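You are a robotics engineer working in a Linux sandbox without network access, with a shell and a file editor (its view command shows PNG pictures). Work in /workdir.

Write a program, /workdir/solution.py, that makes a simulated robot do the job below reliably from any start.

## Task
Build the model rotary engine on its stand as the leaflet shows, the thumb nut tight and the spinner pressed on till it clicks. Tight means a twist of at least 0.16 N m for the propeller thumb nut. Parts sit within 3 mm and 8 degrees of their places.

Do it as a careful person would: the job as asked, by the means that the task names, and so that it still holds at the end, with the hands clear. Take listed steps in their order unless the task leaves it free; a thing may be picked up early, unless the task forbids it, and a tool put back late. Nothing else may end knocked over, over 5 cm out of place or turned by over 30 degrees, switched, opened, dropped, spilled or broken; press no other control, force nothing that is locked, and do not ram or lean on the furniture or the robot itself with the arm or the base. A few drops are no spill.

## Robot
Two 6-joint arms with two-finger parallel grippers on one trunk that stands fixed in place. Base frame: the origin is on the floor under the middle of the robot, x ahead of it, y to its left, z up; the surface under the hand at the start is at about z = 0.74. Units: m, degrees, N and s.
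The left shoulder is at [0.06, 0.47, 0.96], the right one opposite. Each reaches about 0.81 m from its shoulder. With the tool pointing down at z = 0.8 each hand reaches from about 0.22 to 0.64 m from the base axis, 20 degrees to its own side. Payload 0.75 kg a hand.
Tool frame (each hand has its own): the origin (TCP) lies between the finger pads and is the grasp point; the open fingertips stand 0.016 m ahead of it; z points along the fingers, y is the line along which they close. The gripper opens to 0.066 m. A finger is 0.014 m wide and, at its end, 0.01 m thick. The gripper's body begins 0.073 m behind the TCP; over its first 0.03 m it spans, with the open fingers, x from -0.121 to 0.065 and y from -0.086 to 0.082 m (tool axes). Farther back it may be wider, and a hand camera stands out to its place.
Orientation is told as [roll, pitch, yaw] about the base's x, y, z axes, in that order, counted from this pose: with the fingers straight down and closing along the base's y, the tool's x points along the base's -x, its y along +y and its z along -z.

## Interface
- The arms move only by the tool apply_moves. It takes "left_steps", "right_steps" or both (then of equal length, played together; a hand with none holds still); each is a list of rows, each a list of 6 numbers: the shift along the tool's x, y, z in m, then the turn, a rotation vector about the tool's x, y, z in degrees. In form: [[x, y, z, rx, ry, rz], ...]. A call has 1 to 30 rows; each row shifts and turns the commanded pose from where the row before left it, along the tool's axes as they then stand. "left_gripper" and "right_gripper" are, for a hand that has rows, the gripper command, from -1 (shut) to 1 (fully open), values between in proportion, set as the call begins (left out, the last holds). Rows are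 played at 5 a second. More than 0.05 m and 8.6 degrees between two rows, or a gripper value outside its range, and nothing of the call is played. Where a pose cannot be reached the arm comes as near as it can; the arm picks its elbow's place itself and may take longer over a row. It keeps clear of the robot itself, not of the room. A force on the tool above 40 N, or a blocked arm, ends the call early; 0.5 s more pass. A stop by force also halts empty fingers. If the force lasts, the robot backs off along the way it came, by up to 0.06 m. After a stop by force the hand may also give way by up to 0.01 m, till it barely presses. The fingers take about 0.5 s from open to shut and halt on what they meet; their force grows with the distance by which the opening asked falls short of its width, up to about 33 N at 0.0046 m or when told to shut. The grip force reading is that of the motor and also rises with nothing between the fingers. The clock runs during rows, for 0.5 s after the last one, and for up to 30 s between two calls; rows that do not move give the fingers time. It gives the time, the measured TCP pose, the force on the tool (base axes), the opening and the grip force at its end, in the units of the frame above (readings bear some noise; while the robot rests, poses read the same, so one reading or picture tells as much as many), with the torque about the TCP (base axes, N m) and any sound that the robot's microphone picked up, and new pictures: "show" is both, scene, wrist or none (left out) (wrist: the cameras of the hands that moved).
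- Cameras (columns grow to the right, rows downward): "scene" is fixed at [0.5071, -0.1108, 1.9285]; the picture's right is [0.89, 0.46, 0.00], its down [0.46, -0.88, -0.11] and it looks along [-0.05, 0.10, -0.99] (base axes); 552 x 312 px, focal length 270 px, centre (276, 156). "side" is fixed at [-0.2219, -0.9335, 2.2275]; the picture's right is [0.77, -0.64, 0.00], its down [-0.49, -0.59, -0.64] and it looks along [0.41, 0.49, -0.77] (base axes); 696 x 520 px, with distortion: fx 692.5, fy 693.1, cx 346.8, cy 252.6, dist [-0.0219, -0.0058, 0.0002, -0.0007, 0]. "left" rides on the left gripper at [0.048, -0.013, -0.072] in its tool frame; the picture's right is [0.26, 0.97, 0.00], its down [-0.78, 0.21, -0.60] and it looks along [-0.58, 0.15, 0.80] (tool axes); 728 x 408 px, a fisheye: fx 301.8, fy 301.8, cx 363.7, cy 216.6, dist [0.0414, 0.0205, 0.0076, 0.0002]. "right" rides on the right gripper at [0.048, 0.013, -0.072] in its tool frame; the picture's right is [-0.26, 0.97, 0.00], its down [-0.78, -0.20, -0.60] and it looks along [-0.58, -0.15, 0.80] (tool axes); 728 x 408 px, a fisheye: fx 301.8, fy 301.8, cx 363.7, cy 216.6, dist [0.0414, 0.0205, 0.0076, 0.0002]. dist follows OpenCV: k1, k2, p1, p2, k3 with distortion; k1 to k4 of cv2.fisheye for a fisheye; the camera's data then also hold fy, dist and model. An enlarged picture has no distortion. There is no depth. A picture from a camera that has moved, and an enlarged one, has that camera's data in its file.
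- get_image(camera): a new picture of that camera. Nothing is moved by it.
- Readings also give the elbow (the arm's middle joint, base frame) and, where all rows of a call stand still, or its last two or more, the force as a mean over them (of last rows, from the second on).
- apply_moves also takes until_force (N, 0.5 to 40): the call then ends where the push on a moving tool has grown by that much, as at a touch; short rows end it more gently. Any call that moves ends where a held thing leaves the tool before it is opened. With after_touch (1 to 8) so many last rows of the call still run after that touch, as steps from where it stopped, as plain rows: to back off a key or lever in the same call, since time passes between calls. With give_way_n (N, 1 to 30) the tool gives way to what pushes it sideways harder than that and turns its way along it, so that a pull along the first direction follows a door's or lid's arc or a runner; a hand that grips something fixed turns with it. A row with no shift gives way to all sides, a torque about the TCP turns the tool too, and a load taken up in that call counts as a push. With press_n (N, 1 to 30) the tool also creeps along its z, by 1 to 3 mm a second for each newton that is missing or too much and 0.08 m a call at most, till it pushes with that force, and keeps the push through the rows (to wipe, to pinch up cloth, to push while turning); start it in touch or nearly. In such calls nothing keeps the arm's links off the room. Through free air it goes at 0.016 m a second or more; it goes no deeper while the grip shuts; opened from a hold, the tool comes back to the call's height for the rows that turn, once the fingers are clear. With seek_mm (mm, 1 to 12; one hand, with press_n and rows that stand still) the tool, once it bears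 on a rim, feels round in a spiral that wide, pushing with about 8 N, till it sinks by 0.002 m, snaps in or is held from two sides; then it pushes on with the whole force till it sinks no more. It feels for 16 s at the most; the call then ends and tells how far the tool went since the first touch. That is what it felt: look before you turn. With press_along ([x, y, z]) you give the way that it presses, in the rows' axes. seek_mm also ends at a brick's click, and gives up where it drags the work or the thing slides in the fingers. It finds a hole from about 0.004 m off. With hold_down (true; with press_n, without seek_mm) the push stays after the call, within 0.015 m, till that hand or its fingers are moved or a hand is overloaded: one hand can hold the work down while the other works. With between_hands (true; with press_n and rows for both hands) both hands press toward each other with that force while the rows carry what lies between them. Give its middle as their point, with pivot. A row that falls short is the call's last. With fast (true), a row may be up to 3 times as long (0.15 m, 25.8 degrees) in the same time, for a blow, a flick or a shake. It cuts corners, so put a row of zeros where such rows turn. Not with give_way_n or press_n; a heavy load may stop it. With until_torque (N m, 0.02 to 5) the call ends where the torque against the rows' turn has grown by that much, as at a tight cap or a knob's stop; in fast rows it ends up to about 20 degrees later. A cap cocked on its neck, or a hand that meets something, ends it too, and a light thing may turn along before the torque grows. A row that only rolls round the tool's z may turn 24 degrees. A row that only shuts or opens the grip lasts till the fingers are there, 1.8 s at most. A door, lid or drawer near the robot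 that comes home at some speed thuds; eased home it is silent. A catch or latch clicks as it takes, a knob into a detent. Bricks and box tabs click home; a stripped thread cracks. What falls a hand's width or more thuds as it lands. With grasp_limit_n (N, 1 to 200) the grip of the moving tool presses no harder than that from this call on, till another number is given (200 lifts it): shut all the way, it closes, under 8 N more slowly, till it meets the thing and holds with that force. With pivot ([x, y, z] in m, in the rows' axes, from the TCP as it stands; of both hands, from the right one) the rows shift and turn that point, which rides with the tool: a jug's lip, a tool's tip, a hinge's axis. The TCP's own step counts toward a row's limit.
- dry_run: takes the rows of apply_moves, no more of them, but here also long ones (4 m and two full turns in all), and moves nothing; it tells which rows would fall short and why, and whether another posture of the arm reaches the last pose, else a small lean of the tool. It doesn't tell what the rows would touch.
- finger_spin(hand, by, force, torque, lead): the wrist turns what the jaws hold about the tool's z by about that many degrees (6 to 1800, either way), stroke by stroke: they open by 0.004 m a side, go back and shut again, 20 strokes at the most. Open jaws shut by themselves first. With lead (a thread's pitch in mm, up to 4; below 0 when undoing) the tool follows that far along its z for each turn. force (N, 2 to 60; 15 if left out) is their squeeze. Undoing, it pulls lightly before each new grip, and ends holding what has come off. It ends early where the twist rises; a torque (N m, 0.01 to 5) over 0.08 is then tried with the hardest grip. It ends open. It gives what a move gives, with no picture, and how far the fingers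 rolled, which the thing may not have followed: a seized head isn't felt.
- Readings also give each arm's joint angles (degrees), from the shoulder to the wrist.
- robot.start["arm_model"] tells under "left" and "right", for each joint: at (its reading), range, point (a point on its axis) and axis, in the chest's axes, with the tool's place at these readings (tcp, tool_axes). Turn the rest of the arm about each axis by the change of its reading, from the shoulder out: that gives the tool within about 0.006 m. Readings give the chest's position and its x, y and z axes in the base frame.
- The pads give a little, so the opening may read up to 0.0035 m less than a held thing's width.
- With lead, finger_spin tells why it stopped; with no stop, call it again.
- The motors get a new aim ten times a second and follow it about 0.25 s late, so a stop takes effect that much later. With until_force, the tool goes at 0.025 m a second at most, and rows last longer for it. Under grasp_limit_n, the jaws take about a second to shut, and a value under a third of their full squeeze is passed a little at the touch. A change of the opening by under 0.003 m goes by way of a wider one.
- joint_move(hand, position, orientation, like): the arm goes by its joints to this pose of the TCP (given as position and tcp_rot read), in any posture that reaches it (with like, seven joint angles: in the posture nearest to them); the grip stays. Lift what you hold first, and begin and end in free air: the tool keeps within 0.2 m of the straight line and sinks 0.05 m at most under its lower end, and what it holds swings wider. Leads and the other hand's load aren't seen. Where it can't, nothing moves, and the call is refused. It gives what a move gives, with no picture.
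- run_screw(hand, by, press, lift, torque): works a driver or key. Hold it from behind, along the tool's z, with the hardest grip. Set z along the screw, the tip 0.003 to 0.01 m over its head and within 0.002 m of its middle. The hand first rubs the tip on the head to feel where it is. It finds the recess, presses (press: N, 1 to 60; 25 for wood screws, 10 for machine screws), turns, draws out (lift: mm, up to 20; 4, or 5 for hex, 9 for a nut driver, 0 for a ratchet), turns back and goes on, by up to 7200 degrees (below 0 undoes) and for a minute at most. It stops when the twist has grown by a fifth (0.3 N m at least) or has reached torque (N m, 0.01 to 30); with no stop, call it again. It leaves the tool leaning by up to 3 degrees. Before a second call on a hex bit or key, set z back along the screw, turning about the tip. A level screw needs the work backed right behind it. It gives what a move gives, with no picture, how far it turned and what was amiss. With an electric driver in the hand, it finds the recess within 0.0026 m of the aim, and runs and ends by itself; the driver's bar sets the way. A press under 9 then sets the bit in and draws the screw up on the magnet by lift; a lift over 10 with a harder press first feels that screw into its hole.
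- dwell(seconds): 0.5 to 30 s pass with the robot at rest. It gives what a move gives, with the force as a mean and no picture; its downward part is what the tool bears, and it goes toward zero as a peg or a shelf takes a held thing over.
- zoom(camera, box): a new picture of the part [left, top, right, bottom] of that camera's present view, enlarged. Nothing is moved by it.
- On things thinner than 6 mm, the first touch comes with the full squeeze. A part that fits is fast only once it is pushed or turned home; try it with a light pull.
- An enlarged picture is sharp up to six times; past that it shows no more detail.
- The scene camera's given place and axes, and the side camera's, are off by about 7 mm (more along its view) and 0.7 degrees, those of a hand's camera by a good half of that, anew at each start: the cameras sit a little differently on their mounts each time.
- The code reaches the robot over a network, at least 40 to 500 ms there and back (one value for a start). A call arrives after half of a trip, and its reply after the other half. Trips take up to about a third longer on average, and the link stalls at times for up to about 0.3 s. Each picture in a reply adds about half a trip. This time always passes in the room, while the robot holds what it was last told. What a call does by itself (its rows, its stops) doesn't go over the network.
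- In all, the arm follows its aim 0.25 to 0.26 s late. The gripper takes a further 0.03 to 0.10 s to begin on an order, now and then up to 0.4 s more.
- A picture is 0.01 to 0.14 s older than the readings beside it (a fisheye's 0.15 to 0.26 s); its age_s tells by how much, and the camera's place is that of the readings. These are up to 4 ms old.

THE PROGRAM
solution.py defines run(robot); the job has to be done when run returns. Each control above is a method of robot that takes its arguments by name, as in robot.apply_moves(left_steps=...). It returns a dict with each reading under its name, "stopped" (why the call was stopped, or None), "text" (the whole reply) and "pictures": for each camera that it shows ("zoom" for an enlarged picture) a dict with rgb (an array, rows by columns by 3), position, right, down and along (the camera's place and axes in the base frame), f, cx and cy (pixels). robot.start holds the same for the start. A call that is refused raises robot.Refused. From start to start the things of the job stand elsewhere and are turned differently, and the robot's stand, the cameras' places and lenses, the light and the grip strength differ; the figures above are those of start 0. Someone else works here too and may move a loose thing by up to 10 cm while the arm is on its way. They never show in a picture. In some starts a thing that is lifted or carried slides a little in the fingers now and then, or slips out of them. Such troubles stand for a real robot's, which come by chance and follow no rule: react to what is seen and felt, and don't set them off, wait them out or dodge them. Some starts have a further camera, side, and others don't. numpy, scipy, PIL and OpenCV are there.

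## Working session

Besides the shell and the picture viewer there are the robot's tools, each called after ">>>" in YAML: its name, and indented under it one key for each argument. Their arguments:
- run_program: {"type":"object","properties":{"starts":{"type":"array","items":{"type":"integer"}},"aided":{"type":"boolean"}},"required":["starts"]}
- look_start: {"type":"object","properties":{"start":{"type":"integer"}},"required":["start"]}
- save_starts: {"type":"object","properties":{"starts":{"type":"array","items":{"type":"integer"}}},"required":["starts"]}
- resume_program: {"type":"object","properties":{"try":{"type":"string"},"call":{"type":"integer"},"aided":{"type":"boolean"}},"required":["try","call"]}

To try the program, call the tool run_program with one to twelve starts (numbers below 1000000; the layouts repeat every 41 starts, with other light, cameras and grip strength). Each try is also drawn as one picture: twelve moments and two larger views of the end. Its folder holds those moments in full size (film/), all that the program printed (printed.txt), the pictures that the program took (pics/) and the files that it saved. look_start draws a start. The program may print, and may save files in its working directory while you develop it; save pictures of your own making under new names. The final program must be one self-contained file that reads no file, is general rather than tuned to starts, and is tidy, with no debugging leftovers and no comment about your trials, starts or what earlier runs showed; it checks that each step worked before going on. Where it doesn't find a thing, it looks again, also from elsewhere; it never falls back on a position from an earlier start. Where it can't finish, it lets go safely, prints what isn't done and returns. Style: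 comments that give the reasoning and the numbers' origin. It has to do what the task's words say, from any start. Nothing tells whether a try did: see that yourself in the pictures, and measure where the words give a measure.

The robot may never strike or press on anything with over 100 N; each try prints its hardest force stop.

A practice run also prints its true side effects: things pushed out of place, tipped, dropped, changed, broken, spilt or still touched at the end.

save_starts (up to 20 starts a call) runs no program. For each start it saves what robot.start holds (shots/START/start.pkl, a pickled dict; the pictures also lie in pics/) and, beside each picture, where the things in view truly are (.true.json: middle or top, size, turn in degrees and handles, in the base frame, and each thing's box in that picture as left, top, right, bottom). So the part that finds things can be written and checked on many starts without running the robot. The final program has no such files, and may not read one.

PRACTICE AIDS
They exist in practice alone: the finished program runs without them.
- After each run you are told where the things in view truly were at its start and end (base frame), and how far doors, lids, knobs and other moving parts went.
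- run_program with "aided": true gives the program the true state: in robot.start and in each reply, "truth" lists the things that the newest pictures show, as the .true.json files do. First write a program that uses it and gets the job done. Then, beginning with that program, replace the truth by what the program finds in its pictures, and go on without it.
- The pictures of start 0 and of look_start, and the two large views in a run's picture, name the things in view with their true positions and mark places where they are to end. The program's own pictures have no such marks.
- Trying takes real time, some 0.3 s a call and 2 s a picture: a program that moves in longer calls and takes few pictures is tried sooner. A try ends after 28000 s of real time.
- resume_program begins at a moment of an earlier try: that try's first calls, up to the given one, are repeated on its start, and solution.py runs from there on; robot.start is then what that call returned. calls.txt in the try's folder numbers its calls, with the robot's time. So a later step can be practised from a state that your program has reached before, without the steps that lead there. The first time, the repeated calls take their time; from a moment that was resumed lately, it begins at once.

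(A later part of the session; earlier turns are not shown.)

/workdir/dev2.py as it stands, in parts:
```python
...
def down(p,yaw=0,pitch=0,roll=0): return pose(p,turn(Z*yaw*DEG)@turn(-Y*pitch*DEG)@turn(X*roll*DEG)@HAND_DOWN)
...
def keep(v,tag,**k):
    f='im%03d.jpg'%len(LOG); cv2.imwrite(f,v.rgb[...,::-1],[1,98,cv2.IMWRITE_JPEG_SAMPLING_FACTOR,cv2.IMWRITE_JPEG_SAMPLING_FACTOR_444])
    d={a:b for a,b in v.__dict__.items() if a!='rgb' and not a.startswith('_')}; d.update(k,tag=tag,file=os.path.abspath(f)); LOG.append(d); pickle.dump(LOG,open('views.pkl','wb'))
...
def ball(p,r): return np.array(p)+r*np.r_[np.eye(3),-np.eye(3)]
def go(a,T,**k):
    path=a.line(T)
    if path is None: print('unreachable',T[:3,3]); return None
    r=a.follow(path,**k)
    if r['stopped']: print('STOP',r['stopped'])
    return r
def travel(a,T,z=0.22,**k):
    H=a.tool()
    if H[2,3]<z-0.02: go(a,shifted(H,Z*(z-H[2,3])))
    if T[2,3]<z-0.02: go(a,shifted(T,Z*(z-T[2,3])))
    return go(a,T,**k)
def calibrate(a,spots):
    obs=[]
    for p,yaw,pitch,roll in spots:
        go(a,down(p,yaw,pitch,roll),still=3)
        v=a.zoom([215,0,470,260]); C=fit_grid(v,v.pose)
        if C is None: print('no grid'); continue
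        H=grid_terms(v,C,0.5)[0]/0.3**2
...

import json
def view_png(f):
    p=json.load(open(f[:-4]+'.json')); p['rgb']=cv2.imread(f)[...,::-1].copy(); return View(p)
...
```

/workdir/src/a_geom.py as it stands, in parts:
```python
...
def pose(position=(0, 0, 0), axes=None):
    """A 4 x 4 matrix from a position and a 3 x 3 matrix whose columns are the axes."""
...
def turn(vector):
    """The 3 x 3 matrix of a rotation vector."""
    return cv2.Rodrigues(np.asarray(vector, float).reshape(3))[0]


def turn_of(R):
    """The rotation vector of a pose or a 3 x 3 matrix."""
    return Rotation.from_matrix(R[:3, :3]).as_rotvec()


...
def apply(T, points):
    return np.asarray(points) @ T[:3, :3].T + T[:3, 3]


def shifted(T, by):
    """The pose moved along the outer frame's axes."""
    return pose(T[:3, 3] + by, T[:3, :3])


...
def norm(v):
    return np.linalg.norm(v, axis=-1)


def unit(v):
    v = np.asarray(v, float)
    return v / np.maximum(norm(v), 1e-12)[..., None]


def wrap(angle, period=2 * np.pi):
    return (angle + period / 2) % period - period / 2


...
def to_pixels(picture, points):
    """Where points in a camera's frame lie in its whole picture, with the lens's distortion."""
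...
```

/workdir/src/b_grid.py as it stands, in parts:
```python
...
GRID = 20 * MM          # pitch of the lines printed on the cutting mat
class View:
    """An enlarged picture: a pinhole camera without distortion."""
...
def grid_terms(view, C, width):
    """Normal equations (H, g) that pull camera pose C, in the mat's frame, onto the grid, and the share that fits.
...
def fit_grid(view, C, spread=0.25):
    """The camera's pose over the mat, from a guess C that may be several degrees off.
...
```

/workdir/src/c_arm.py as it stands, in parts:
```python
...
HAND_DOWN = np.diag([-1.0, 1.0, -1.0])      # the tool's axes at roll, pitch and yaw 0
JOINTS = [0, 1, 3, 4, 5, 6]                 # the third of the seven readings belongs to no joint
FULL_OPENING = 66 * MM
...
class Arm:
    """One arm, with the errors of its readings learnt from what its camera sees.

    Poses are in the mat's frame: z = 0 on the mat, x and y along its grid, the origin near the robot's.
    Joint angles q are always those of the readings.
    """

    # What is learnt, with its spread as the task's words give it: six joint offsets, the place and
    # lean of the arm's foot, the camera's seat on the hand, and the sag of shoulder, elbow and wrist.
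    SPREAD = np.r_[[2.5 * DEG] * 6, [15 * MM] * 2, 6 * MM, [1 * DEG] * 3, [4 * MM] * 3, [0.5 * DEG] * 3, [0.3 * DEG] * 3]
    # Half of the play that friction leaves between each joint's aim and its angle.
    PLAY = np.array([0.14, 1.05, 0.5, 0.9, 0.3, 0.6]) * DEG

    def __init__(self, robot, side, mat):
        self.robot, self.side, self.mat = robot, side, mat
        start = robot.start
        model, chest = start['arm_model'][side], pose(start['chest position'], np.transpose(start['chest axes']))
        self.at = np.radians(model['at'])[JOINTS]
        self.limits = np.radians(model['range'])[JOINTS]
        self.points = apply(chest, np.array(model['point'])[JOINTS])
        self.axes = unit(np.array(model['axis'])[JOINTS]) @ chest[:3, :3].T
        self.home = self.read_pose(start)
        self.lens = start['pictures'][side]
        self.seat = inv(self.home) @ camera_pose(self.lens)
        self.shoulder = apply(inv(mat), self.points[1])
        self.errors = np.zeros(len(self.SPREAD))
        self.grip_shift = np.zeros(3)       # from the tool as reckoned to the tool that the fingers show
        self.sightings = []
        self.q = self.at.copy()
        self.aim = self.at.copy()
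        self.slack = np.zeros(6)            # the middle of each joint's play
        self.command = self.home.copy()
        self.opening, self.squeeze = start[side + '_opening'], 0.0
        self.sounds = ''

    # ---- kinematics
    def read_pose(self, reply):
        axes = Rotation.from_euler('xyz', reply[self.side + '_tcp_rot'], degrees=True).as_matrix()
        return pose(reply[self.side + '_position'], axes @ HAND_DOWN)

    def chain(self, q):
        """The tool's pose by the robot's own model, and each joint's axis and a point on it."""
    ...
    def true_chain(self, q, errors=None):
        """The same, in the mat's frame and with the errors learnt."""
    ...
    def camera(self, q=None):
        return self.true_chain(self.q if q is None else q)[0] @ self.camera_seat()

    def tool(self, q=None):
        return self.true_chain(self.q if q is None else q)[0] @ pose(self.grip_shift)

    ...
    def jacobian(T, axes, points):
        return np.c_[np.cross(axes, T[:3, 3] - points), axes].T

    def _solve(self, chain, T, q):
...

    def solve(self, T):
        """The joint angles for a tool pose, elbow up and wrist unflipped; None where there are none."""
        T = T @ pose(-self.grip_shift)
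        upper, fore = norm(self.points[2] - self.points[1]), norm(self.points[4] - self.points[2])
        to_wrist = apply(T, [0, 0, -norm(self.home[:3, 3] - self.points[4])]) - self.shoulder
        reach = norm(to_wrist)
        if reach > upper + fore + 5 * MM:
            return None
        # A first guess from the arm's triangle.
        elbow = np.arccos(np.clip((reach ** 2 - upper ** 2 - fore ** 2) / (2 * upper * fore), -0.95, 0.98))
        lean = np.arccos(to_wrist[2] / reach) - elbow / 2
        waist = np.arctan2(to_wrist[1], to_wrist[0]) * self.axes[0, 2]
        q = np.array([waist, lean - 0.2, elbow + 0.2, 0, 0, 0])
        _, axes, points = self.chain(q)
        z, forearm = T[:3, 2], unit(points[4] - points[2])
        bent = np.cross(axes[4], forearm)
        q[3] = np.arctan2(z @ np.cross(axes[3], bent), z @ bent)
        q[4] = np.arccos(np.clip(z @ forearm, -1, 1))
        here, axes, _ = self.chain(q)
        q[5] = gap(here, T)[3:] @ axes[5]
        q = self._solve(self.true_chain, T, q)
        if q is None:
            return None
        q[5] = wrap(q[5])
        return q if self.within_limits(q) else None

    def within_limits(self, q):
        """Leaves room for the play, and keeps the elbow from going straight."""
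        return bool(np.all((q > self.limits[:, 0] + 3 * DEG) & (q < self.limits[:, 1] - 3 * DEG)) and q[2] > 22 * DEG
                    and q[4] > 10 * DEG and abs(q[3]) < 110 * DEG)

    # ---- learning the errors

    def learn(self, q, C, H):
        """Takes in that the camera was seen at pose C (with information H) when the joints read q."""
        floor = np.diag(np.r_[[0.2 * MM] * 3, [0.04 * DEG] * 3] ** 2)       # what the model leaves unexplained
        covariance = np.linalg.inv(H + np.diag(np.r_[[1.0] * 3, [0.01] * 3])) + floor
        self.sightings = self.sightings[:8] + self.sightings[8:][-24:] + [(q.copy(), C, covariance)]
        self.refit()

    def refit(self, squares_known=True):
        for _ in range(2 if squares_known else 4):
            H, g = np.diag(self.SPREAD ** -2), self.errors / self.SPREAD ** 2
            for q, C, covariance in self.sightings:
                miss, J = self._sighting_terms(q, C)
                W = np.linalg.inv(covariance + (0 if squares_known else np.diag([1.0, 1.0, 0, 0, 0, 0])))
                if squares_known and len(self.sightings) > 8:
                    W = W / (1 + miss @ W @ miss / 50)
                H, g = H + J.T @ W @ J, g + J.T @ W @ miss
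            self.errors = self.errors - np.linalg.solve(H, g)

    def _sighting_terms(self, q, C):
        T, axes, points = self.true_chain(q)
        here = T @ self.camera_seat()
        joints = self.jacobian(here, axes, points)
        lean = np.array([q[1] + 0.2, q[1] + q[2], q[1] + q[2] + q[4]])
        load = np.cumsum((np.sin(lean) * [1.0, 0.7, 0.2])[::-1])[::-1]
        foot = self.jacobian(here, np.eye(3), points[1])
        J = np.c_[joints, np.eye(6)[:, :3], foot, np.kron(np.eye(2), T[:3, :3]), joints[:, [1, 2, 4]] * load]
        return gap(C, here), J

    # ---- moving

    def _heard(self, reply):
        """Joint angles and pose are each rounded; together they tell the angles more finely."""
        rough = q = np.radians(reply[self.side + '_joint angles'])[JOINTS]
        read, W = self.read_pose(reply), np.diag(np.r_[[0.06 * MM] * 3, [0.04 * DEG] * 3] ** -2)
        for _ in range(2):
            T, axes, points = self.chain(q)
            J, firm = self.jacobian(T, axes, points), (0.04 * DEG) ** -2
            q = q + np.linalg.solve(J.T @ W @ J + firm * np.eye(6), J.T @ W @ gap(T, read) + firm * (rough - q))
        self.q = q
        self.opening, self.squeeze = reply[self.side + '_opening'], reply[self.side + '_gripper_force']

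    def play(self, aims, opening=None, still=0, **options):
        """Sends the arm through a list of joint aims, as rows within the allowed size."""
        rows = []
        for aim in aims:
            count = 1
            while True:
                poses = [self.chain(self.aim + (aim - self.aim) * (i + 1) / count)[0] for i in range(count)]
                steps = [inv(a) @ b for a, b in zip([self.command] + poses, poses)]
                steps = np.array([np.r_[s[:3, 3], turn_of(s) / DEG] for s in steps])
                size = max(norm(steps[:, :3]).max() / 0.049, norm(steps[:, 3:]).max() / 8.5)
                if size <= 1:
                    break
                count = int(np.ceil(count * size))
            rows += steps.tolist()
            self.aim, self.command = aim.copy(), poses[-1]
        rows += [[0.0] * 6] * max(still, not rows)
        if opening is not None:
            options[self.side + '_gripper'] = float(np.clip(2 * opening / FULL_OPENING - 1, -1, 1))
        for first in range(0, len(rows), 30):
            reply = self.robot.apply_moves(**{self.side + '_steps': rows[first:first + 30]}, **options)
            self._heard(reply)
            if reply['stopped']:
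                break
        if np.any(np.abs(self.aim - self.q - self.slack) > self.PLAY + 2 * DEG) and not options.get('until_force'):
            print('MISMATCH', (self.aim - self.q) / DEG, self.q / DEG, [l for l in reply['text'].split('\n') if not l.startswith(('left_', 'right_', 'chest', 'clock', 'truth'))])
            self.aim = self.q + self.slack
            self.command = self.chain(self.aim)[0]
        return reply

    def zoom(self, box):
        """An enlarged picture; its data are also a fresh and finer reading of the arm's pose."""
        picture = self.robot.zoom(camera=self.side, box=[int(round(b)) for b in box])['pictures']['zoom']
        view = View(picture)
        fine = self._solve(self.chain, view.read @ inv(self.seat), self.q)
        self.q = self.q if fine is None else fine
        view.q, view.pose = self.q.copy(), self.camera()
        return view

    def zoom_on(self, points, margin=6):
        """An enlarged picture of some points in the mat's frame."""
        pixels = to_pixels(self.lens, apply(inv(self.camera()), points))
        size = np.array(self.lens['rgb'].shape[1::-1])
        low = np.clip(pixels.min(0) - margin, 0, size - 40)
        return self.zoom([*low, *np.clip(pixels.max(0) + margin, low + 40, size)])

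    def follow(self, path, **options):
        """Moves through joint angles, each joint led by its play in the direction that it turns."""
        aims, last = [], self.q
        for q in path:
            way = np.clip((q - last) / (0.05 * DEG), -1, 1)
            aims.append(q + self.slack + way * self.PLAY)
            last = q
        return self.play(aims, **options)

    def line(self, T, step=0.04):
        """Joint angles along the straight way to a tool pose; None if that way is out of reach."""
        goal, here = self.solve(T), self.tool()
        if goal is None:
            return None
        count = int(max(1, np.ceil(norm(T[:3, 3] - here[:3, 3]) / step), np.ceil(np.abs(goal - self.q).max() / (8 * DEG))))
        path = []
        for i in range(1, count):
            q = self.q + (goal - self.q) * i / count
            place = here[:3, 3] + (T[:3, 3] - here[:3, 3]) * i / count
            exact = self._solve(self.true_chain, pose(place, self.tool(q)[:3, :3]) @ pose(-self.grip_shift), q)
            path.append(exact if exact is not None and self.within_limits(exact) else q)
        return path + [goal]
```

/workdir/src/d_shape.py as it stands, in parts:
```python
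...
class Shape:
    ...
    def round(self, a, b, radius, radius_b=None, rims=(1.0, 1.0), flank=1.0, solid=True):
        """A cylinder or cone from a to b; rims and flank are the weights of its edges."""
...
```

```bash
cd /workdir
python3 - <<'E'
s=open('src/c_arm.py').read()
head,rest=s.split("    # ---- moving\n")
head=head.replace('''    # Half of the play that friction leaves between each joint's aim and its angle.
    PLAY = np.array([0.14, 1.05, 0.5, 0.9, 0.3, 0.6]) * DEG
''','''    # Each joint's stiffness in N m per radian, from the force readings against the joint's lag.
    STIFFNESS = np.array([100, 90, 200, 40, 100, 10.0])
''')
head=head.replace("self.slack = np.zeros(6)            # the middle of each joint's play","self.slack = np.zeros(6)            # how far the middle of each joint's play lies off the expected")
head=head.replace('''        """Leaves room for the play, and keeps the elbow from going straight."""
        return bool(np.all((q > self.limits[:, 0] + 3 * DEG) & (q < self.limits[:, 1] - 3 * DEG)) and q[2] > 22 * DEG
                    and q[4] > 10 * DEG and abs(q[3]) < 110 * DEG)''','''        """Leaves room for the play, and keeps elbow and wrist from going straight, where they follow badly."""
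        return bool(np.all((q > self.limits[:, 0] + spare) & (q < self.limits[:, 1] - spare))
                    and q[2] > 28 * DEG + spare and q[4] > 7 * DEG + spare and abs(q[3]) < 115 * DEG - spare)''').replace("def within_limits(self, q):","def within_limits(self, q, spare=3 * DEG):")
head=head.replace("def solve(self, T):","def solve(self, T, spare=3 * DEG):").replace("return q if self.within_limits(q) else None","return q if self.within_limits(q, spare) else None")
head=head[:head.index("    # ---- learning the errors")]+'''    # ---- learning the errors

    def sight(self, view):
        """Notes where the mat's grid shows the camera to be, up to whole squares. Says whether it did."""
        C = fit_grid(view, view.pose, 0.03 if self.calibrated else 0.2)
        if C is None:
            return False
        H = grid_terms(view, C, 0.5)[0] / 0.3 ** 2 + np.diag(np.r_[[1.0] * 3, [0.01] * 3])
        floor = np.diag(np.r_[[0.2 * MM] * 3, [0.04 * DEG] * 3] ** 2)       # what the model leaves unexplained
        self.sightings = self.sightings[:8] + self.sightings[8:][-24:] + [(view.q, C, np.linalg.inv(H) + floor)]
        if self.calibrated:
            self.refit()
            view.pose = self.camera(view.q)
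        return True

    def calibrate(self, phase=None):
        """Settles on which square each sighting lies, and returns where the grid lies against the robot's axes.

        The lines' directions and spacing alone fix the errors to a few millimetres, which tells the squares.
        """
        self.refit(False)
        misses = np.array([gap(self.camera(q), C)[:2] for q, C, _ in self.sightings])
        own = np.angle(np.exp(2j * np.pi * misses / GRID).sum(0)) / (2 * np.pi) * GRID
        own = own if phase is None else phase + wrap(own - phase, GRID)
        self.sightings = [(q, shifted(C, np.r_[own + wrap(miss - own, GRID) - miss, 0]), covariance)
                          for (q, C, covariance), miss in zip(self.sightings, misses)]
        self.refit()
        self.refit()
        self.calibrated = True
        return own

    def refit(self, squares_known=True):
        for _ in range(2 if squares_known else 4):
            H, g = np.diag(self.SPREAD ** -2), self.errors / self.SPREAD ** 2
            for q, C, covariance in self.sightings:
                miss, J = self._sighting_terms(q, C)
                W = np.linalg.inv(covariance + (0 if squares_known else np.diag([1.0, 1.0, 0, 0, 0, 0])))
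                if self.calibrated:
                    W = W / (1 + miss @ W @ miss / 50)
                H, g = H + J.T @ W @ J, g + J.T @ W @ miss
            self.errors = self.errors - np.linalg.solve(H, g)

'''+head[head.index("    def _sighting_terms"):]
head=head.replace("        self.sightings = []\n","        self.sightings, self.calibrated = [], False\n").replace("        self.sounds = ''\n","        self.stopped, self.said = None, ''\n")
rest='''    # ---- moving

    def _heard(self, reply):
        """Joint angles and pose are each rounded; together they tell the angles more finely."""
        rough = q = np.radians(reply[self.side + '_joint angles'])[JOINTS]
        read, W = self.read_pose(reply), np.diag(np.r_[[0.06 * MM] * 3, [0.04 * DEG] * 3] ** -2)
        for _ in range(2):
            T, axes, points = self.chain(q)
            J, firm = self.jacobian(T, axes, points), (0.04 * DEG) ** -2
            q = q + np.linalg.solve(J.T @ W @ J + firm * np.eye(6), J.T @ W @ gap(T, read) + firm * (rough - q))
        self.q = q
        self.opening, self.squeeze = reply[self.side + '_opening'], reply[self.side + '_gripper_force']
        self.stopped, self.said = reply['stopped'], reply['text']
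        if self.stopped:        # a stop leaves the commanded pose at the measured one
            self.aim, self.command = q.copy(), read

    def jump(self, q):
        """Goes by the joints to these angles. As the pose is told outright, the commanded pose is then known."""
        T = self.chain(q)[0]
        angles = Rotation.from_matrix(T[:3, :3] @ HAND_DOWN).as_euler('xyz', degrees=True)
        self.aim, self.command = q.copy(), T
        self._heard(self.robot.joint_move(hand=self.side, position=T[:3, 3].tolist(), orientation=angles.tolist(),
                                          like=np.insert(q / DEG, 2, 0).tolist()))

    def play_of(self, q):
        """The middle and the half width of the band of aim less angle in which friction holds each joint still.

        The arm's weight bears on the shoulder's band in proportion to the reach.
        """
        reach = 0.3 * (np.sin(q[1] + 0.2) + np.sin(q[1] + q[2])) + 0.1 * np.sin(q[1] + q[2] + q[4])
        middle = np.array([0, -0.45 - 1.85 * reach, -0.3, 0, 0, 0]) * DEG
        return middle + self.slack, np.array([0.15, 0.75 + 0.75 * reach, 0.33, 0.1, 0.2, 0.15]) * DEG

    def send(self, poses, opening=None, still=0, **options):
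        """Sends the commanded pose through a list of poses. Rows are rounded as the robot rounds them."""
        rows = []
        for T in poses:
            step = inv(self.command) @ T
            shift, roll = np.round(step[:3, 3], 4), np.round(turn_of(step) / DEG, 2)
            rows.append([*shift.tolist(), *roll.tolist()])
            self.command = self.command @ pose(shift, turn(roll * DEG))
        rows += [[0.0] * 6] * max(still, not rows)
        if opening is not None:
            options[self.side + '_gripper'] = float(np.clip(2 * opening / FULL_OPENING - 1, -1, 1))
        for first in range(0, len(rows), 30):
            self._heard(self.robot.apply_moves(**{self.side + '_steps': rows[first:first + 30]}, **options))
            if self.stopped:
                break

    def play(self, aims, **options):
        """Sends the arm through a list of joint aims, in rows within the allowed size."""
        poses = [self.command]
        for aim in aims:
            count = 1
            while True:
                more = [self.chain(self.aim + (aim - self.aim) * (i + 1) / count)[0] for i in range(count)]
                steps = np.array([gap(a, b) for a, b in zip(poses[-1:] + more, more)])
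                size = max(norm(steps[:, :3]).max() / 0.049, norm(steps[:, 3:]).max() / (8.5 * DEG))
                if size <= 1:
                    break
                count = int(np.ceil(count * size))
            poses += more
            self.aim = aim.copy()
        self.send(poses[1:], **options)

    def _note_play(self, way):
        """A joint that has just turned one way rests at that edge of its band; any other lies inside it."""
        middle, half = self.play_of(self.q)
        lag = self.aim - self.q - middle
        self.slack = np.clip(self.slack + np.where(way != 0, lag - way * half, lag - np.clip(lag, -half, half)),
                             -0.8 * DEG, 0.8 * DEG)

    def follow(self, path, learn=False, **options):
        """Moves through joint angles, each joint led by its play in the direction that it turns."""
        aims, last, start = [], self.q, self.q
        lead = self.aim - self.q
        for q in path:
            middle, half = self.play_of(q)
            way = np.clip((q - last) / (0.06 * DEG), -1, 1)
            lead = middle + way * half + (1 - np.abs(way)) * np.clip(lead - middle, -half, half)
            aims.append(q + lead)
            last = q
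        self.play(aims, **options)
        if learn and not self.stopped:
            self._note_play(np.where((np.abs(way) == 1) & ((self.q - start) * way > 0.1 * DEG), way, 0))

    def creep(self, by, weights=(1, 1, 0.3), learn=True, **options):
        """Shifts the tool a little without a turn of the commanded pose, which would land about 1 mm astray.

        The shift to command is the one whose effect, through the joints' play, comes nearest.
        """
        to_aims = np.linalg.inv(self.jacobian(*self.chain(self.aim)))[:, :3]
        J, (middle, half), start = self.jacobian(*self.true_chain(self.q))[:3], self.play_of(self.q), self.q
        lattice = np.stack(np.meshgrid(*[np.arange(-7, 8)] * 3), -1).reshape(-1, 3)
        best = np.array(by, float)
        for pitch in (1.2 * MM, 0.3 * MM, 0.1 * MM):
            shifts = best + lattice * pitch
            lag = self.aim + shifts @ to_aims.T - start - middle
            effect = (lag - np.clip(lag, -half, half)) @ J.T
            best = shifts[np.argmin(norm((effect - by) * weights) ** 2 + 0.001 * norm(shifts - by) ** 2)]
        self.aim = self._solve(self.chain, shifted(self.command, best), self.aim)
        self.send([shifted(self.command, best)], **options)
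        if learn and not self.stopped:
            self._note_play(np.where(np.abs(self.q - start) > 0.08 * DEG, np.sign(self.q - start), 0))

    def settle(self, T, within=1 * MM, height=1.5 * MM, lean=1 * DEG, tries=8):
        """Brings the tool to a pose nearby, by its readings. Says whether it got there."""
        for _ in range(tries):
            miss = gap(self.tool(), T)
            if norm(miss[:2]) < within and abs(miss[2]) < height and norm(miss[3:]) < lean:
                return True
            if norm(miss[3:]) > lean or miss[2] > height or norm(miss[:3]) > 6 * MM:
                q = self.solve(T, 0)
                if q is None:
                    return False
                self.follow([q], learn=True, still=1)
            else:
                self.creep(np.r_[miss[:2], min(miss[2], 0)], still=1)
            if self.stopped:
                return False
        return False

    def line(self, T, step=0.04, start=None):
        """Joint angles along the straight way to a tool pose; None if that pose is out of reach."""
        start = self.q if start is None else start
        goal, here = self.solve(T, 0), self.tool(start)
        if goal is None:
            return None
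        count = int(max(1, np.ceil(norm(T[:3, 3] - here[:3, 3]) / step), np.ceil(np.abs(goal - start).max() / (8 * DEG))))
        path = []
        for i in range(1, count):
            q = start + (goal - start) * i / count
            place = here[:3, 3] + (T[:3, 3] - here[:3, 3]) * i / count
            exact = self._solve(self.true_chain, pose(place, self.tool(q)[:3, :3]) @ pose(-self.grip_shift), q)
            path.append(exact if exact is not None and self.within_limits(exact, 0) else q)
        return path + [goal]

    # ---- looking

    def zoom(self, box):
        """An enlarged picture, taken at rest, since the picture is older than its data.

        Those data are also a fresh and finer reading of the arm's pose.
        """
        for _ in range(3):
            view = View(self.robot.zoom(camera=self.side, box=[int(round(b)) for b in box])['pictures']['zoom'])
            before, fine = self.tool(), self._solve(self.chain, view.read @ inv(self.seat), self.q)
            self.q = self.q if fine is None else fine
            moved = gap(before, self.tool())
            if norm(moved[:3]) < 0.7 * MM and norm(moved[3:]) < 0.2 * DEG:
                break
            self.send([], still=2)
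        view.q, view.pose, view.tool, view.opening = self.q.copy(), self.camera(), self.tool(), self.opening
        return view

    def zoom_on(self, points, margin=6):
        """An enlarged picture of some points in the mat's frame."""
        pixels = to_pixels(self.lens, apply(inv(self.camera()), points))
        size = np.array(self.lens['rgb'].shape[1::-1])
        low = np.clip(pixels.min(0) - margin, 0, size - 40)
        return self.zoom([*low, *np.clip(pixels.max(0) + margin, low + 40, size)])

    def looking(self, target, distance, swing=0.0, lean=0.0):
        """The most upright tool pose in reach that shows a point in the open space just ahead of the fingers.

        swing turns the hand about the line of sight.
        """
        eye = self.seat[:3, 3]
        ray = unit([0, 0, 0.085] - eye)
        upright = turn(unit(np.cross(HAND_DOWN @ ray, -Z)) * np.arccos(ray[2])) @ HAND_DOWN
        outward = turn(Z * np.arctan2(*(target - self.shoulder)[1::-1]))
        for angle in np.arange(lean, 65 * DEG, 5 * DEG):
            R = outward @ turn(-Y * angle) @ turn(Z * swing) @ upright
            T = pose(target - R @ (eye + ray * distance), R)
            if self.solve(T, 8 * DEG) is not None:
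                return T
        return None
'''
open('src/c_arm.py','w').write(head+rest)
s=open('dev2.py').read()
s=s[:s.index('def go(')]+'''def go(a,T,**k):
    path=a.line(T)
    if path is None: P('unreachable',T[:3,3]); return None
    a.follow(path,**k)
    if a.stopped: P('STOP',a.stopped)
    return True
def travel(a,T,z=0.22,**k):
    H=a.tool()
    if H[2,3]<z-0.02: go(a,shifted(H,Z*(z-H[2,3])))
    if T[2,3]<z-0.02: go(a,shifted(T,Z*(z-T[2,3])))
    return go(a,T,**k)
_out=[]
def P(*a):
    if not _out: _out.append(open('log.txt','w'))
    print(*a,file=_out[0],flush=True)
U=np.r_[[MM]*3,[DEG]*3]
'''+s[s.index('\nimport json'):]
open('dev2.py','w').write(s)
E
cat > solution.py <<'E'
import sys,time; sys.path.insert(0,'/workdir')
from dev2 import *
def run(robot):
    pickle.dump(robot.start,open('start.pkl','wb')); s=int(os.getcwd().split('start')[-1])
    mat=pose([0,0,0.749]); L,R=Arm(robot,'left',mat),Arm(robot,'right',mat)
    park=lambda a:down([0.27,0.45 if a is L else -0.45,0.25],0)
    for a in(L,R): a.jump(a.solve(park(a)))
    mid={14:(0.465,0.025),4:(0.465,0.125)}[s]; ph=None
    for a,sg in((R,-1),(L,1)):
        for dx,dy,sw in [(-.1,.38,40),(-.1,.19,-70),(-.1,0,0),(.1,0,30),(.1,.19,-40),(.1,.38,70)]:
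            go(a,a.looking(np.array([mid[0]+dx,mid[1]+sg*dy,0]),0.36,-sg*sw*DEG),still=3,learn=True)
            v=a.zoom([205,0,485,280] if a is R else [243,0,523,280]); ok=a.sight(v); keep(v,'survey',side=a.side)
            P(a.side,ok,a.slack/DEG,(a.aim-a.q)/DEG)
        ph=a.calibrate(ph); P(ph/MM,np.abs([gap(a.camera(q),C)/U for q,C,_ in a.sightings]).max(0)); go(a,park(a))
    def looks(a,tag,p,r,ways,dist=0.15):
        p=np.array(p)*MM+np.r_[ph,0]
        for sw,lean in ways:
            T=a.looking(p,dist,sw*DEG,lean*DEG)
            if T is None: continue
            if norm((T[:3,3]-a.tool()[:3,3])[:2])>0.12: travel(a,T,still=3)
            else: go(a,T,still=3)
            v=a.zoom_on(ball(p,r*MM)); v.C=fit_grid(v,v.pose,0.03); keep(v,tag,side=a.side,p=p)
            if sw==0: a.sight(a.zoom([215,0,470,260]))
    W=[(0,0),(70,25),(-70,25)]
    if s==14:
        for tag,p,r,d in(('washer',(423,-328,10),32,.15),('nut',(350,-134,8),28,.15),('spinner',(403,-68,10),26,.15),('rods',(594,-333,7),95,.22),('prop',(342,25,16),140,.3),('hub',(342,25,16),45,.16)): looks(R,tag,p,r,W,d)
        travel(R,park(R))
        for tag,p,r,d in(('ring',(557,143,6),38,.16),('intake',(616,387,8),95,.22),('cyl',(479,363,10),45,.15),('cyl',(329,414,10),45,.15),('cylr',(452,488,1),45,.15),('cylr',(312,487,1),45,.15)): looks(L,tag,p,r,W+[(0,35)]*(tag=='cyl'),d)
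    else:
        for tag,p,r,d in(('boss',(333,-171,5),32,.15),('prop',(394,-91,7),140,.3),('cover',(485,-54,5),45,.16),('case',(585,-49,10),48,.17)): looks(R,tag,p,r,W,d)
        travel(R,park(R)); looks(L,'peg',(341,122,8),25,W)
        rng=np.random.default_rng(0)
        for i in range(14):
            T=down([rng.uniform(.35,.55),rng.uniform(0.05,.45),0.21],rng.uniform(-60,0),rng.uniform(20,35))
            go(L,shifted(T,Z*0.04)); go(L,shifted(T,Z*0.008),still=2,learn=True); P('--',gap(L.tool(),T)/U,L.slack/DEG)
            for k in range(6):
                ok=L.settle(T,0.3*MM,1.5*MM,1*DEG,1)
                if ok: break
                P('  ',gap(L.tool(),T)/U,L.slack/DEG)
    pickle.dump({a.side:(a.errors,a.sightings) for a in(L,R)},open('cal.pkl','wb'))
E
```

```text
(no output)
```

>>> run_program:
  starts: [4,14]
  aided: true

```text
start 4: the program ran to its end; ended at 342 s after 289 calls; force stops 0; side effects: none; picture: runs/014_start4/film.png
truly, at the start (base frame, m): mounting ring middle [0.439, 0.454, 0.755], turned 132.0 degrees; intake pipe ring middle [0.653, 0.446, 0.757], turned 103.0 degrees; crankcase middle [0.585, -0.049, 0.759], turned -90.0 degrees; finned cylinder middle [0.382, 0.383, 0.763], turned -175.0 degrees; finned cylinder middle [0.326, 0.264, 0.763], turned -177.0 degrees; finned cylinder middle [0.373, 0.11, 0.763], turned 93.0 degrees; finned cylinder middle [0.44, 0.582, 0.754], turned 1.0 degrees; finned cylinder middle [0.46, 0.242, 0.763], turned -69.0 degrees; finned cylinder middle [0.308, 0.376, 0.763], turned -144.0 degrees; finned cylinder middle [0.333, 0.527, 0.763], turned -99.0 degrees; finned cylinder middle [0.454, 0.341, 0.763], turned 18.0 degrees; finned cylinder middle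 [0.511, 0.572, 0.76], turned 95.0 degrees; crankcase cover middle [0.485, -0.054, 0.754], turned -90.0 degrees; push rod ring middle [0.582, -0.292, 0.756], turned -122.0 degrees; propeller boss middle [0.333, -0.171, 0.754], turned 87.0 degrees; wooden propeller middle [0.394, -0.091, 0.756], turned -89.0 degrees
truly, at the end (base frame, m): mounting ring middle [0.439, 0.454, 0.755], turned 132.0 degrees; intake pipe ring middle [0.653, 0.446, 0.757], turned 103.0 degrees; crankcase middle [0.585, -0.049, 0.759], turned -90.0 degrees; finned cylinder middle [0.382, 0.383, 0.763], turned -175.0 degrees; finned cylinder middle [0.326, 0.264, 0.763], turned -177.0 degrees; finned cylinder middle [0.373, 0.11, 0.763], turned 93.0 degrees; finned cylinder middle [0.44, 0.582, 0.754], turned 1.0 degrees; finned cylinder middle [0.46, 0.242, 0.763], turned -69.0 degrees; finned cylinder middle [0.308, 0.376, 0.763], turned -144.0 degrees; finned cylinder middle [0.333, 0.527, 0.763], turned -99.0 degrees; finned cylinder middle [0.454, 0.341, 0.763], turned 18.0 degrees; finned cylinder middle [0.511, 0.572, 0.76], turned 95.0 degrees; crankcase cover middle [0.485, -0.054, 0.754], turned -90.0 degrees; push rod ring middle [0.582, -0.292, 0.756], turned -122.0 degrees; propeller boss middle [0.333, -0.171, 0.754], turned 87.0 degrees; wooden propeller middle [0.394, -0.091, 0.756], turned -89.0 degrees

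start 14: the program ran to its end; ended at 422 s after 301 calls; force stops 0; side effects: none; picture: runs/014_start14/film.png
truly, at the start (base frame, m): mounting ring middle [0.557, 0.143, 0.755], turned -85.0 degrees; intake pipe ring middle [0.616, 0.387, 0.757], turned -80.0 degrees; crankcase middle [0.585, -0.149, 0.759], turned -90.0 degrees; finned cylinder middle [0.409, 0.154, 0.763], turned 155.0 degrees; finned cylinder middle [0.452, 0.488, 0.753], turned -40.0 degrees; finned cylinder middle [0.526, 0.228, 0.763], turned 115.0 degrees; finned cylinder middle [0.311, 0.316, 0.763], turned 118.0 degrees; finned cylinder middle [0.479, 0.363, 0.763], turned 22.0 degrees; finned cylinder middle [0.602, 0.215, 0.763], turned -27.0 degrees; finned cylinder middle [0.312, 0.487, 0.754], turned -146.0 degrees; finned cylinder middle [0.329, 0.414, 0.763], turned -75.0 degrees; finned cylinder middle [0.476, 0.219, 0.763], turned -91.0 degrees; crankcase cover middle [0.486, -0.102, 0.754], turned 165.0 degrees; push rod ring middle [0.594, -0.333, 0.756], turned 166.0 degrees; propeller boss middle [0.42, -0.413, 0.751], turned 130.0 degrees; wooden propeller middle [0.342, 0.025, 0.765], turned -90.0 degrees
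truly, at the end (base frame, m): mounting ring middle [0.557, 0.143, 0.755], turned -85.0 degrees; intake pipe ring middle [0.616, 0.387, 0.757], turned -80.0 degrees; crankcase middle [0.585, -0.149, 0.759], turned -90.0 degrees; finned cylinder middle [0.409, 0.154, 0.763], turned 155.0 degrees; finned cylinder middle [0.452, 0.488, 0.753], turned -40.0 degrees; finned cylinder middle [0.526, 0.228, 0.763], turned 115.0 degrees; finned cylinder middle [0.311, 0.316, 0.763], turned 118.0 degrees; finned cylinder middle [0.479, 0.363, 0.763], turned 22.0 degrees; finned cylinder middle [0.602, 0.215, 0.763], turned -27.0 degrees; finned cylinder middle [0.312, 0.487, 0.754], turned -146.0 degrees; finned cylinder middle [0.329, 0.414, 0.763], turned -75.0 degrees; finned cylinder middle [0.476, 0.219, 0.763], turned -91.0 degrees; crankcase cover middle [0.486, -0.102, 0.754], turned 165.0 degrees; push rod ring middle [0.594, -0.333, 0.756], turned 166.0 degrees; propeller boss middle [0.42, -0.413, 0.751], turned 130.0 degrees; wooden propeller middle [0.342, 0.025, 0.765], turned -90.0 degrees
```

```bash
cd /workdir; cat runs/014_start4/log.txt; grep -v True runs/014_start14/log.txt
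```

```text
right True [-0.12 -0.21  0.   -0.15  0.1  -0.05] [ 0.   -0.46 -0.41 -0.21  0.21 -0.2 ]
right True [-0.23  0.01 -0.25  0.18  0.1  -0.24] [-0.06 -0.24 -0.95  0.26  0.09 -0.03]
right True [ 0.13  0.01  0.18 -0.01 -0.29  0.05] [ 0.27 -2.29  0.1  -0.11 -0.47 -0.11]
right True [ 0.17 -0.7   0.8  -0.05 -0.64  0.26] [ 0.04 -1.11  0.43 -0.15 -0.82  0.13]
right True [ 0.04 -0.58 -0.13 -0.04  0.37  0.06] [-0.1  -0.92 -0.75  0.09  0.62  0.22]
right True [ 0.08 -0.52  0.66 -0.18 -0.39  0.24] [-0.04 -2.93  0.54 -0.27 -0.21  0.1 ]
[-8.68 -2.34] [0.34 0.39 0.26 0.04 0.07 0.1 ]
left True [-0.12  0.26 -0.65 -0.2   0.35 -0.41] [-0.23  0.23 -1.29 -0.28  0.51 -0.54]
left True [-0.06  0.26  0.08  0.3  -0.08  0.17] [-0.06 -0.29  0.21  0.52 -0.27  0.07]
left True [-0.03  0.31 -0.8  -0.24  0.48 -0.11] [ 0.08  0.01 -1.48 -0.28  0.6  -0.27]
left True [-0.14  0.14 -0.37  0.04  0.23 -0.27] [-0.28 -0.17 -1.03 -0.01  0.11 -0.41]
left True [ 0.14  0.07 -0.35  0.08  0.23  0.29] [ 0.02 -2.31 -0.43  0.17  0.1   0.46]
left True [ 0.07 -0.01 -0.22  0.04  0.03 -0.09] [-0.05 -0.32 -0.73 -0.06  0.17 -0.27]
[-10.47  -8.22] [0.49 0.33 0.18 0.08 0.06 0.06]
unreachable [ 0.48 -0.07  0.22]
-- [-1.05 -0.96 -8.78  0.11  0.24  0.26] [ 0.26  0.08 -0.26 -0.1   0.16  0.44]
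   [ 0.16  0.83 -1.46 -0.11 -0.14 -0.24] [ 0.13  0.    0.19  0.07 -0.32 -0.09]
   [-0.51 -0.02 -0.86 -0.11 -0.11 -0.05] [ 0.14  0.1   0.19  0.1  -0.13  0.21]
   [ 0.49 -0.43  1.69 -0.28 -0.36 -0.06] [ 0.15 -0.39 -0.04  0.1  -0.01  0.21]
   [ 0.1   0.39 -3.18  0.23  0.18 -0.04] [ 0.15 -0.12  0.08  0.02 -0.12  0.15]
   [-1.36 -0.68 -1.91  0.52  0.45  0.02] [ 0.31 -0.12  0.33 -0.01 -0.24  0.08]
   [ 1.13  0.79  0.53  0.44  0.18 -0.  ] [ 0.17 -0.12  0.26 -0.01 -0.28 -0.02]
-- [  0.4    0.46 -11.79  -0.12   0.1    0.1 ] [ 0.07  0.24  0.55  0.34 -0.79 -0.34]
   [ 0.97 -0.19  2.3  -0.1  -0.1  -0.06] [ 0.03  0.21  0.16  0.43 -0.45 -0.37]
   [ 0.1  -0.04  0.21  0.06  0.    0.14] [ 0.03  0.21  0.13  0.19 -0.47 -0.33]
-- [ 0.9   1.08 -5.89  0.08 -0.1   0.37] [-0.04  0.16 -0.22 -0.06 -0.19  0.09]
   [-0.83  0.16 -0.82  0.12  0.24  0.12] [ 0.03  0.19 -0.15 -0.28 -0.04  0.38]
   [-0.83 -0.34 -0.54  0.13  0.21  0.03] [ 0.03  0.19  0.   -0.33 -0.04  0.47]
   [ 0.55 -0.67  1.22  0.1  -0.01 -0.14] [ 0.14  0.19 -0.18 -0.39  0.1   0.61]
   [-0.15  0.05  1.28  0.14  0.26 -0.14] [ 0.14  0.19 -0.18 -0.43  0.21  0.63]
-- [ 1.26  1.39 -4.64 -0.42 -0.34 -0.73] [-0.17 -0.56  0.66 -0.03 -0.6  -0.3 ]
   [ 0.26 -0.63 -0.02 -0.44 -0.33 -0.71] [-0.15 -0.35  0.29  0.   -0.43 -0.3 ]
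   [ 0.14 -0.72 -0.33 -0.39 -0.24 -0.93] [-0.14 -0.35  0.29  0.16 -0.57 -0.21]
   [-0.77  0.76 -0.92  0.31  0.23  0.02] [-0.12 -0.31  0.3   0.1  -0.25 -0.23]
   [-0.63 -0.47  0.48  0.27  0.19  0.02] [-0.05 -0.4   0.38  0.1  -0.3  -0.23]
   [-0.43 -0.38  0.27  0.28  0.19  0.03] [ 0.01 -0.4   0.32  0.1  -0.23 -0.14]
   [-0.2   0.21 -0.01  0.34  0.22  0.12] [ 0.02 -0.4   0.32  0.06 -0.18 -0.05]
-- [ 2.41 -1.65 -8.34  0.17  0.31 -0.1 ] [ 0.14  0.32 -0.79 -0.17  0.53  0.22]
   [ 0.62 -0.43  1.84 -0.19 -0.47  0.16] [ 0.19  0.08 -0.66 -0.16  0.09  0.34]
   [-0.37  1.15 -2.36 -0.05  0.26 -0.24] [ 0.19  0.22 -0.45  0.26  0.09 -0.32]
   [-0.53  2.   -2.43  0.12  0.41 -0.06] [ 0.01  0.22 -0.03  0.26 -0.13 -0.18]
   [ 0.    0.38 -0.25  0.17  0.38 -0.08] [-0.04  0.21  0.04  0.3  -0.17 -0.32]
   [ 0.18  0.3  -0.15  0.2   0.34 -0.09] [-0.08  0.21  0.07  0.3  -0.22 -0.38]
   [ 0.18  0.12 -0.25  0.19  0.34 -0.1 ] [-0.1   0.21  0.09  0.35 -0.29 -0.46]
-- [ 1.31 -0.2  -5.68  0.13 -0.53  0.23] [ 0.03  0.22 -0.23 -0.37  0.05  0.09]
   [ 0.75  0.01  0.66 -0.39 -0.89  0.27] [-0.06  0.19 -0.23 -0.37 -0.04 -0.05]
   [-0.35  0.14 -1.51  0.14  0.34  0.09] [-0.1   0.37 -0.3  -0.05  0.12 -0.2 ]
   [-0.46  0.48 -1.17  0.36  0.48  0.15] [-0.07  0.37 -0.16 -0.13  0.13 -0.07]
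   [ 0.1  -0.11 -0.17  0.37  0.46  0.09] [-0.07  0.37 -0.22 -0.1   0.18 -0.18]
-- [-1.47 -0.27 -5.47 -0.31 -0.52  0.07] [ 0.15 -0.18  0.27 -0.6  -0.12  0.56]
   [-0.08 -0.87  0.29 -0.4  -0.44 -0.13] [ 0.17 -0.18  0.19 -0.4  -0.17  0.29]
   [ 0.4  -0.38  0.97 -0.39 -0.43 -0.11] [ 0.18 -0.09  0.07 -0.41 -0.13  0.29]
   [ 0.69 -0.45  2.56 -0.66 -0.7  -0.05] [ 0.18 -0.1  -0.18 -0.28 -0.04  0.22]
   [-0.71  1.14 -3.38  0.26  0.47 -0.3 ] [ 0.08  0.04  0.11  0.1  -0.21 -0.42]
   [ 0.01  0.67 -1.26  0.28  0.54 -0.18] [ 0.04  0.04  0.27 -0.01 -0.32 -0.22]
   [ 0.71  0.26  0.6   0.25  0.49 -0.03] [-0.01  0.04  0.13 -0.03 -0.23 -0.15]
-- [ 1.57 -0.77 -5.24  0.01 -0.03 -0.04] [ 0.02  0.16 -0.58 -0.05  0.34 -0.15]
   [-0.04 -0.18  0.63 -0.04 -0.19 -0.03] [ 0.02  0.06 -0.52  0.03  0.21 -0.15]
-- [ -3.3    1.15 -11.65  -0.16   0.19   0.15] [-0.06 -0.26  0.52  0.35 -0.37 -0.29]
   [ 2.33 -0.22  2.15 -0.07  0.14 -0.15] [-0.29  0.05 -0.26  0.66  0.25 -0.79]
   [ 1.28  0.32  0.1  -0.06 -0.22 -0.12] [-0.47  0.14 -0.31  0.8   0.   -0.8 ]
   [-0.28 -0.33  0.33 -0.05 -0.27 -0.1 ] [-0.39  0.08 -0.29  0.77  0.   -0.8 ]
   [-0.43  0.29 -0.09  0.03 -0.26 -0.22] [-0.39  0.08 -0.23  0.7   0.06 -0.8 ]
   [ 0.08  0.07 -0.09 -0.02 -0.48 -0.17] [-0.39  0.08 -0.23  0.7  -0.08 -0.8 ]
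-- [ -0.51  -0.43 -10.17   0.51   0.17   0.24] [ 0.03  0.28 -0.08 -0.35 -0.14  0.38]
   [ 0.03  0.44  0.57 -0.28 -0.16 -0.32] [-0.27  0.13  0.04  0.38 -0.34 -0.63]
   [ 0.07 -0.62  1.24 -0.37 -0.21 -0.17] [-0.19  0.13  0.04  0.39 -0.34 -0.52]
   [ 0.06 -0.03  1.85 -0.27 -0.27 -0.29] [-0.14 -0.13  0.04  0.26 -0.34 -0.41]
   [-0.36  1.1  -3.08  0.08  0.61  0.28] [-0.26  0.29  0.04  0.2  -0.11 -0.22]
   [ 0.48  0.45 -0.56  0.12  0.57  0.38] [-0.34  0.29  0.29  0.16 -0.66 -0.18]
   [-0.72 -0.93 -0.9   0.21  0.93  0.36] [-0.15  0.29  0.42  0.03 -0.68  0.03]
-- [ 1.56  0.56 -3.57  0.2  -0.1   0.13] [-0.22  0.25 -0.41 -0.17  0.23  0.05]
   [-0.67 -0.84  0.34  0.04 -0.21  0.18] [-0.08  0.22 -0.41 -0.2   0.3   0.15]
   [-0.18 -0.28  0.82  0.04 -0.23  0.12] [-0.04  0.22 -0.41 -0.2   0.3   0.22]
   [-0.18 -0.26  1.03  0.09 -0.24  0.12] [ 0.02  0.22 -0.41 -0.28  0.3   0.3 ]
   [-0.18 -0.26  1.12  0.09 -0.25  0.12] [ 0.05  0.22 -0.41 -0.3   0.3   0.35]
   [-0.09 -0.17  1.31  0.05 -0.24  0.13] [ 0.07  0.22 -0.41 -0.3   0.3   0.37]
-- [ -0.45  -1.02 -10.24  -0.14  -0.15   0.15] [ 0.2   0.21  0.14  0.07 -0.38  0.18]
   [ 0.41  1.09 -0.94 -0.11 -0.14 -0.09] [-0.08  0.35  0.25  0.48 -0.53 -0.52]
   [ 0.15  0.38  1.58 -0.1  -0.23  0.24] [-0.13  0.16  0.05  0.39 -0.24 -0.35]
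   [ 0.28  0.1  -3.31  0.03  0.44 -0.21] [-0.16  0.72  0.05  0.42 -0.24 -0.62]
   [-0.29  0.26 -0.95  0.11  1.16 -0.33] [-0.16  0.72  0.1   0.31 -0.26 -0.17]
   [ 1.32  0.15  5.37  0.35 -0.6  -0.13] [-0.16  0.22 -0.41 -0.27  0.01  0.27]
   [-0.91 -1.71 -1.82 -0.24  0.13 -0.17] [-0.02  0.32 -0.11  0.14 -0.16 -0.04]
-- [ 1.98 -0.93 -8.17  0.19  0.02  0.18] [ 0.26  0.79 -0.51 -0.35 -0.16  0.66]
   [-0.64  0.04  0.24  0.15 -0.17 -0.32] [ 0.33  0.58 -0.33 -0.46 -0.26  0.43]
   [-0.53  0.03  0.53  0.13 -0.23 -0.32] [ 0.35  0.58 -0.33 -0.48 -0.07  0.48]
   [-0.14 -0.01  0.71  0.08 -0.33 -0.3 ] [ 0.36  0.58 -0.33 -0.48 -0.01  0.5 ]
-- [ 0.62  1.18 -3.6  -0.68 -0.37 -0.25] [ 0.09 -0.2   0.42  0.02 -0.7  -0.05]
   [ 0.73  0.38  1.18 -0.76 -0.4  -0.17] [-0.01 -0.18  0.18  0.1  -0.56 -0.11]
   [ 0.25  0.17  0.92 -0.69 -0.31 -0.15] [-0.05 -0.18  0.18  0.12 -0.54 -0.13]
[ 4.68 -3.3 ] [0.21 0.33 0.33 0.03 0.03 0.04]
[ 3.1 -3.7] [0.25 0.15 0.35 0.03 0.04 0.04]
unreachable [ 0.42 -0.07  0.22]
unreachable [ 0.6  -0.34  0.22]
unreachable [0.56 0.15 0.22]
```

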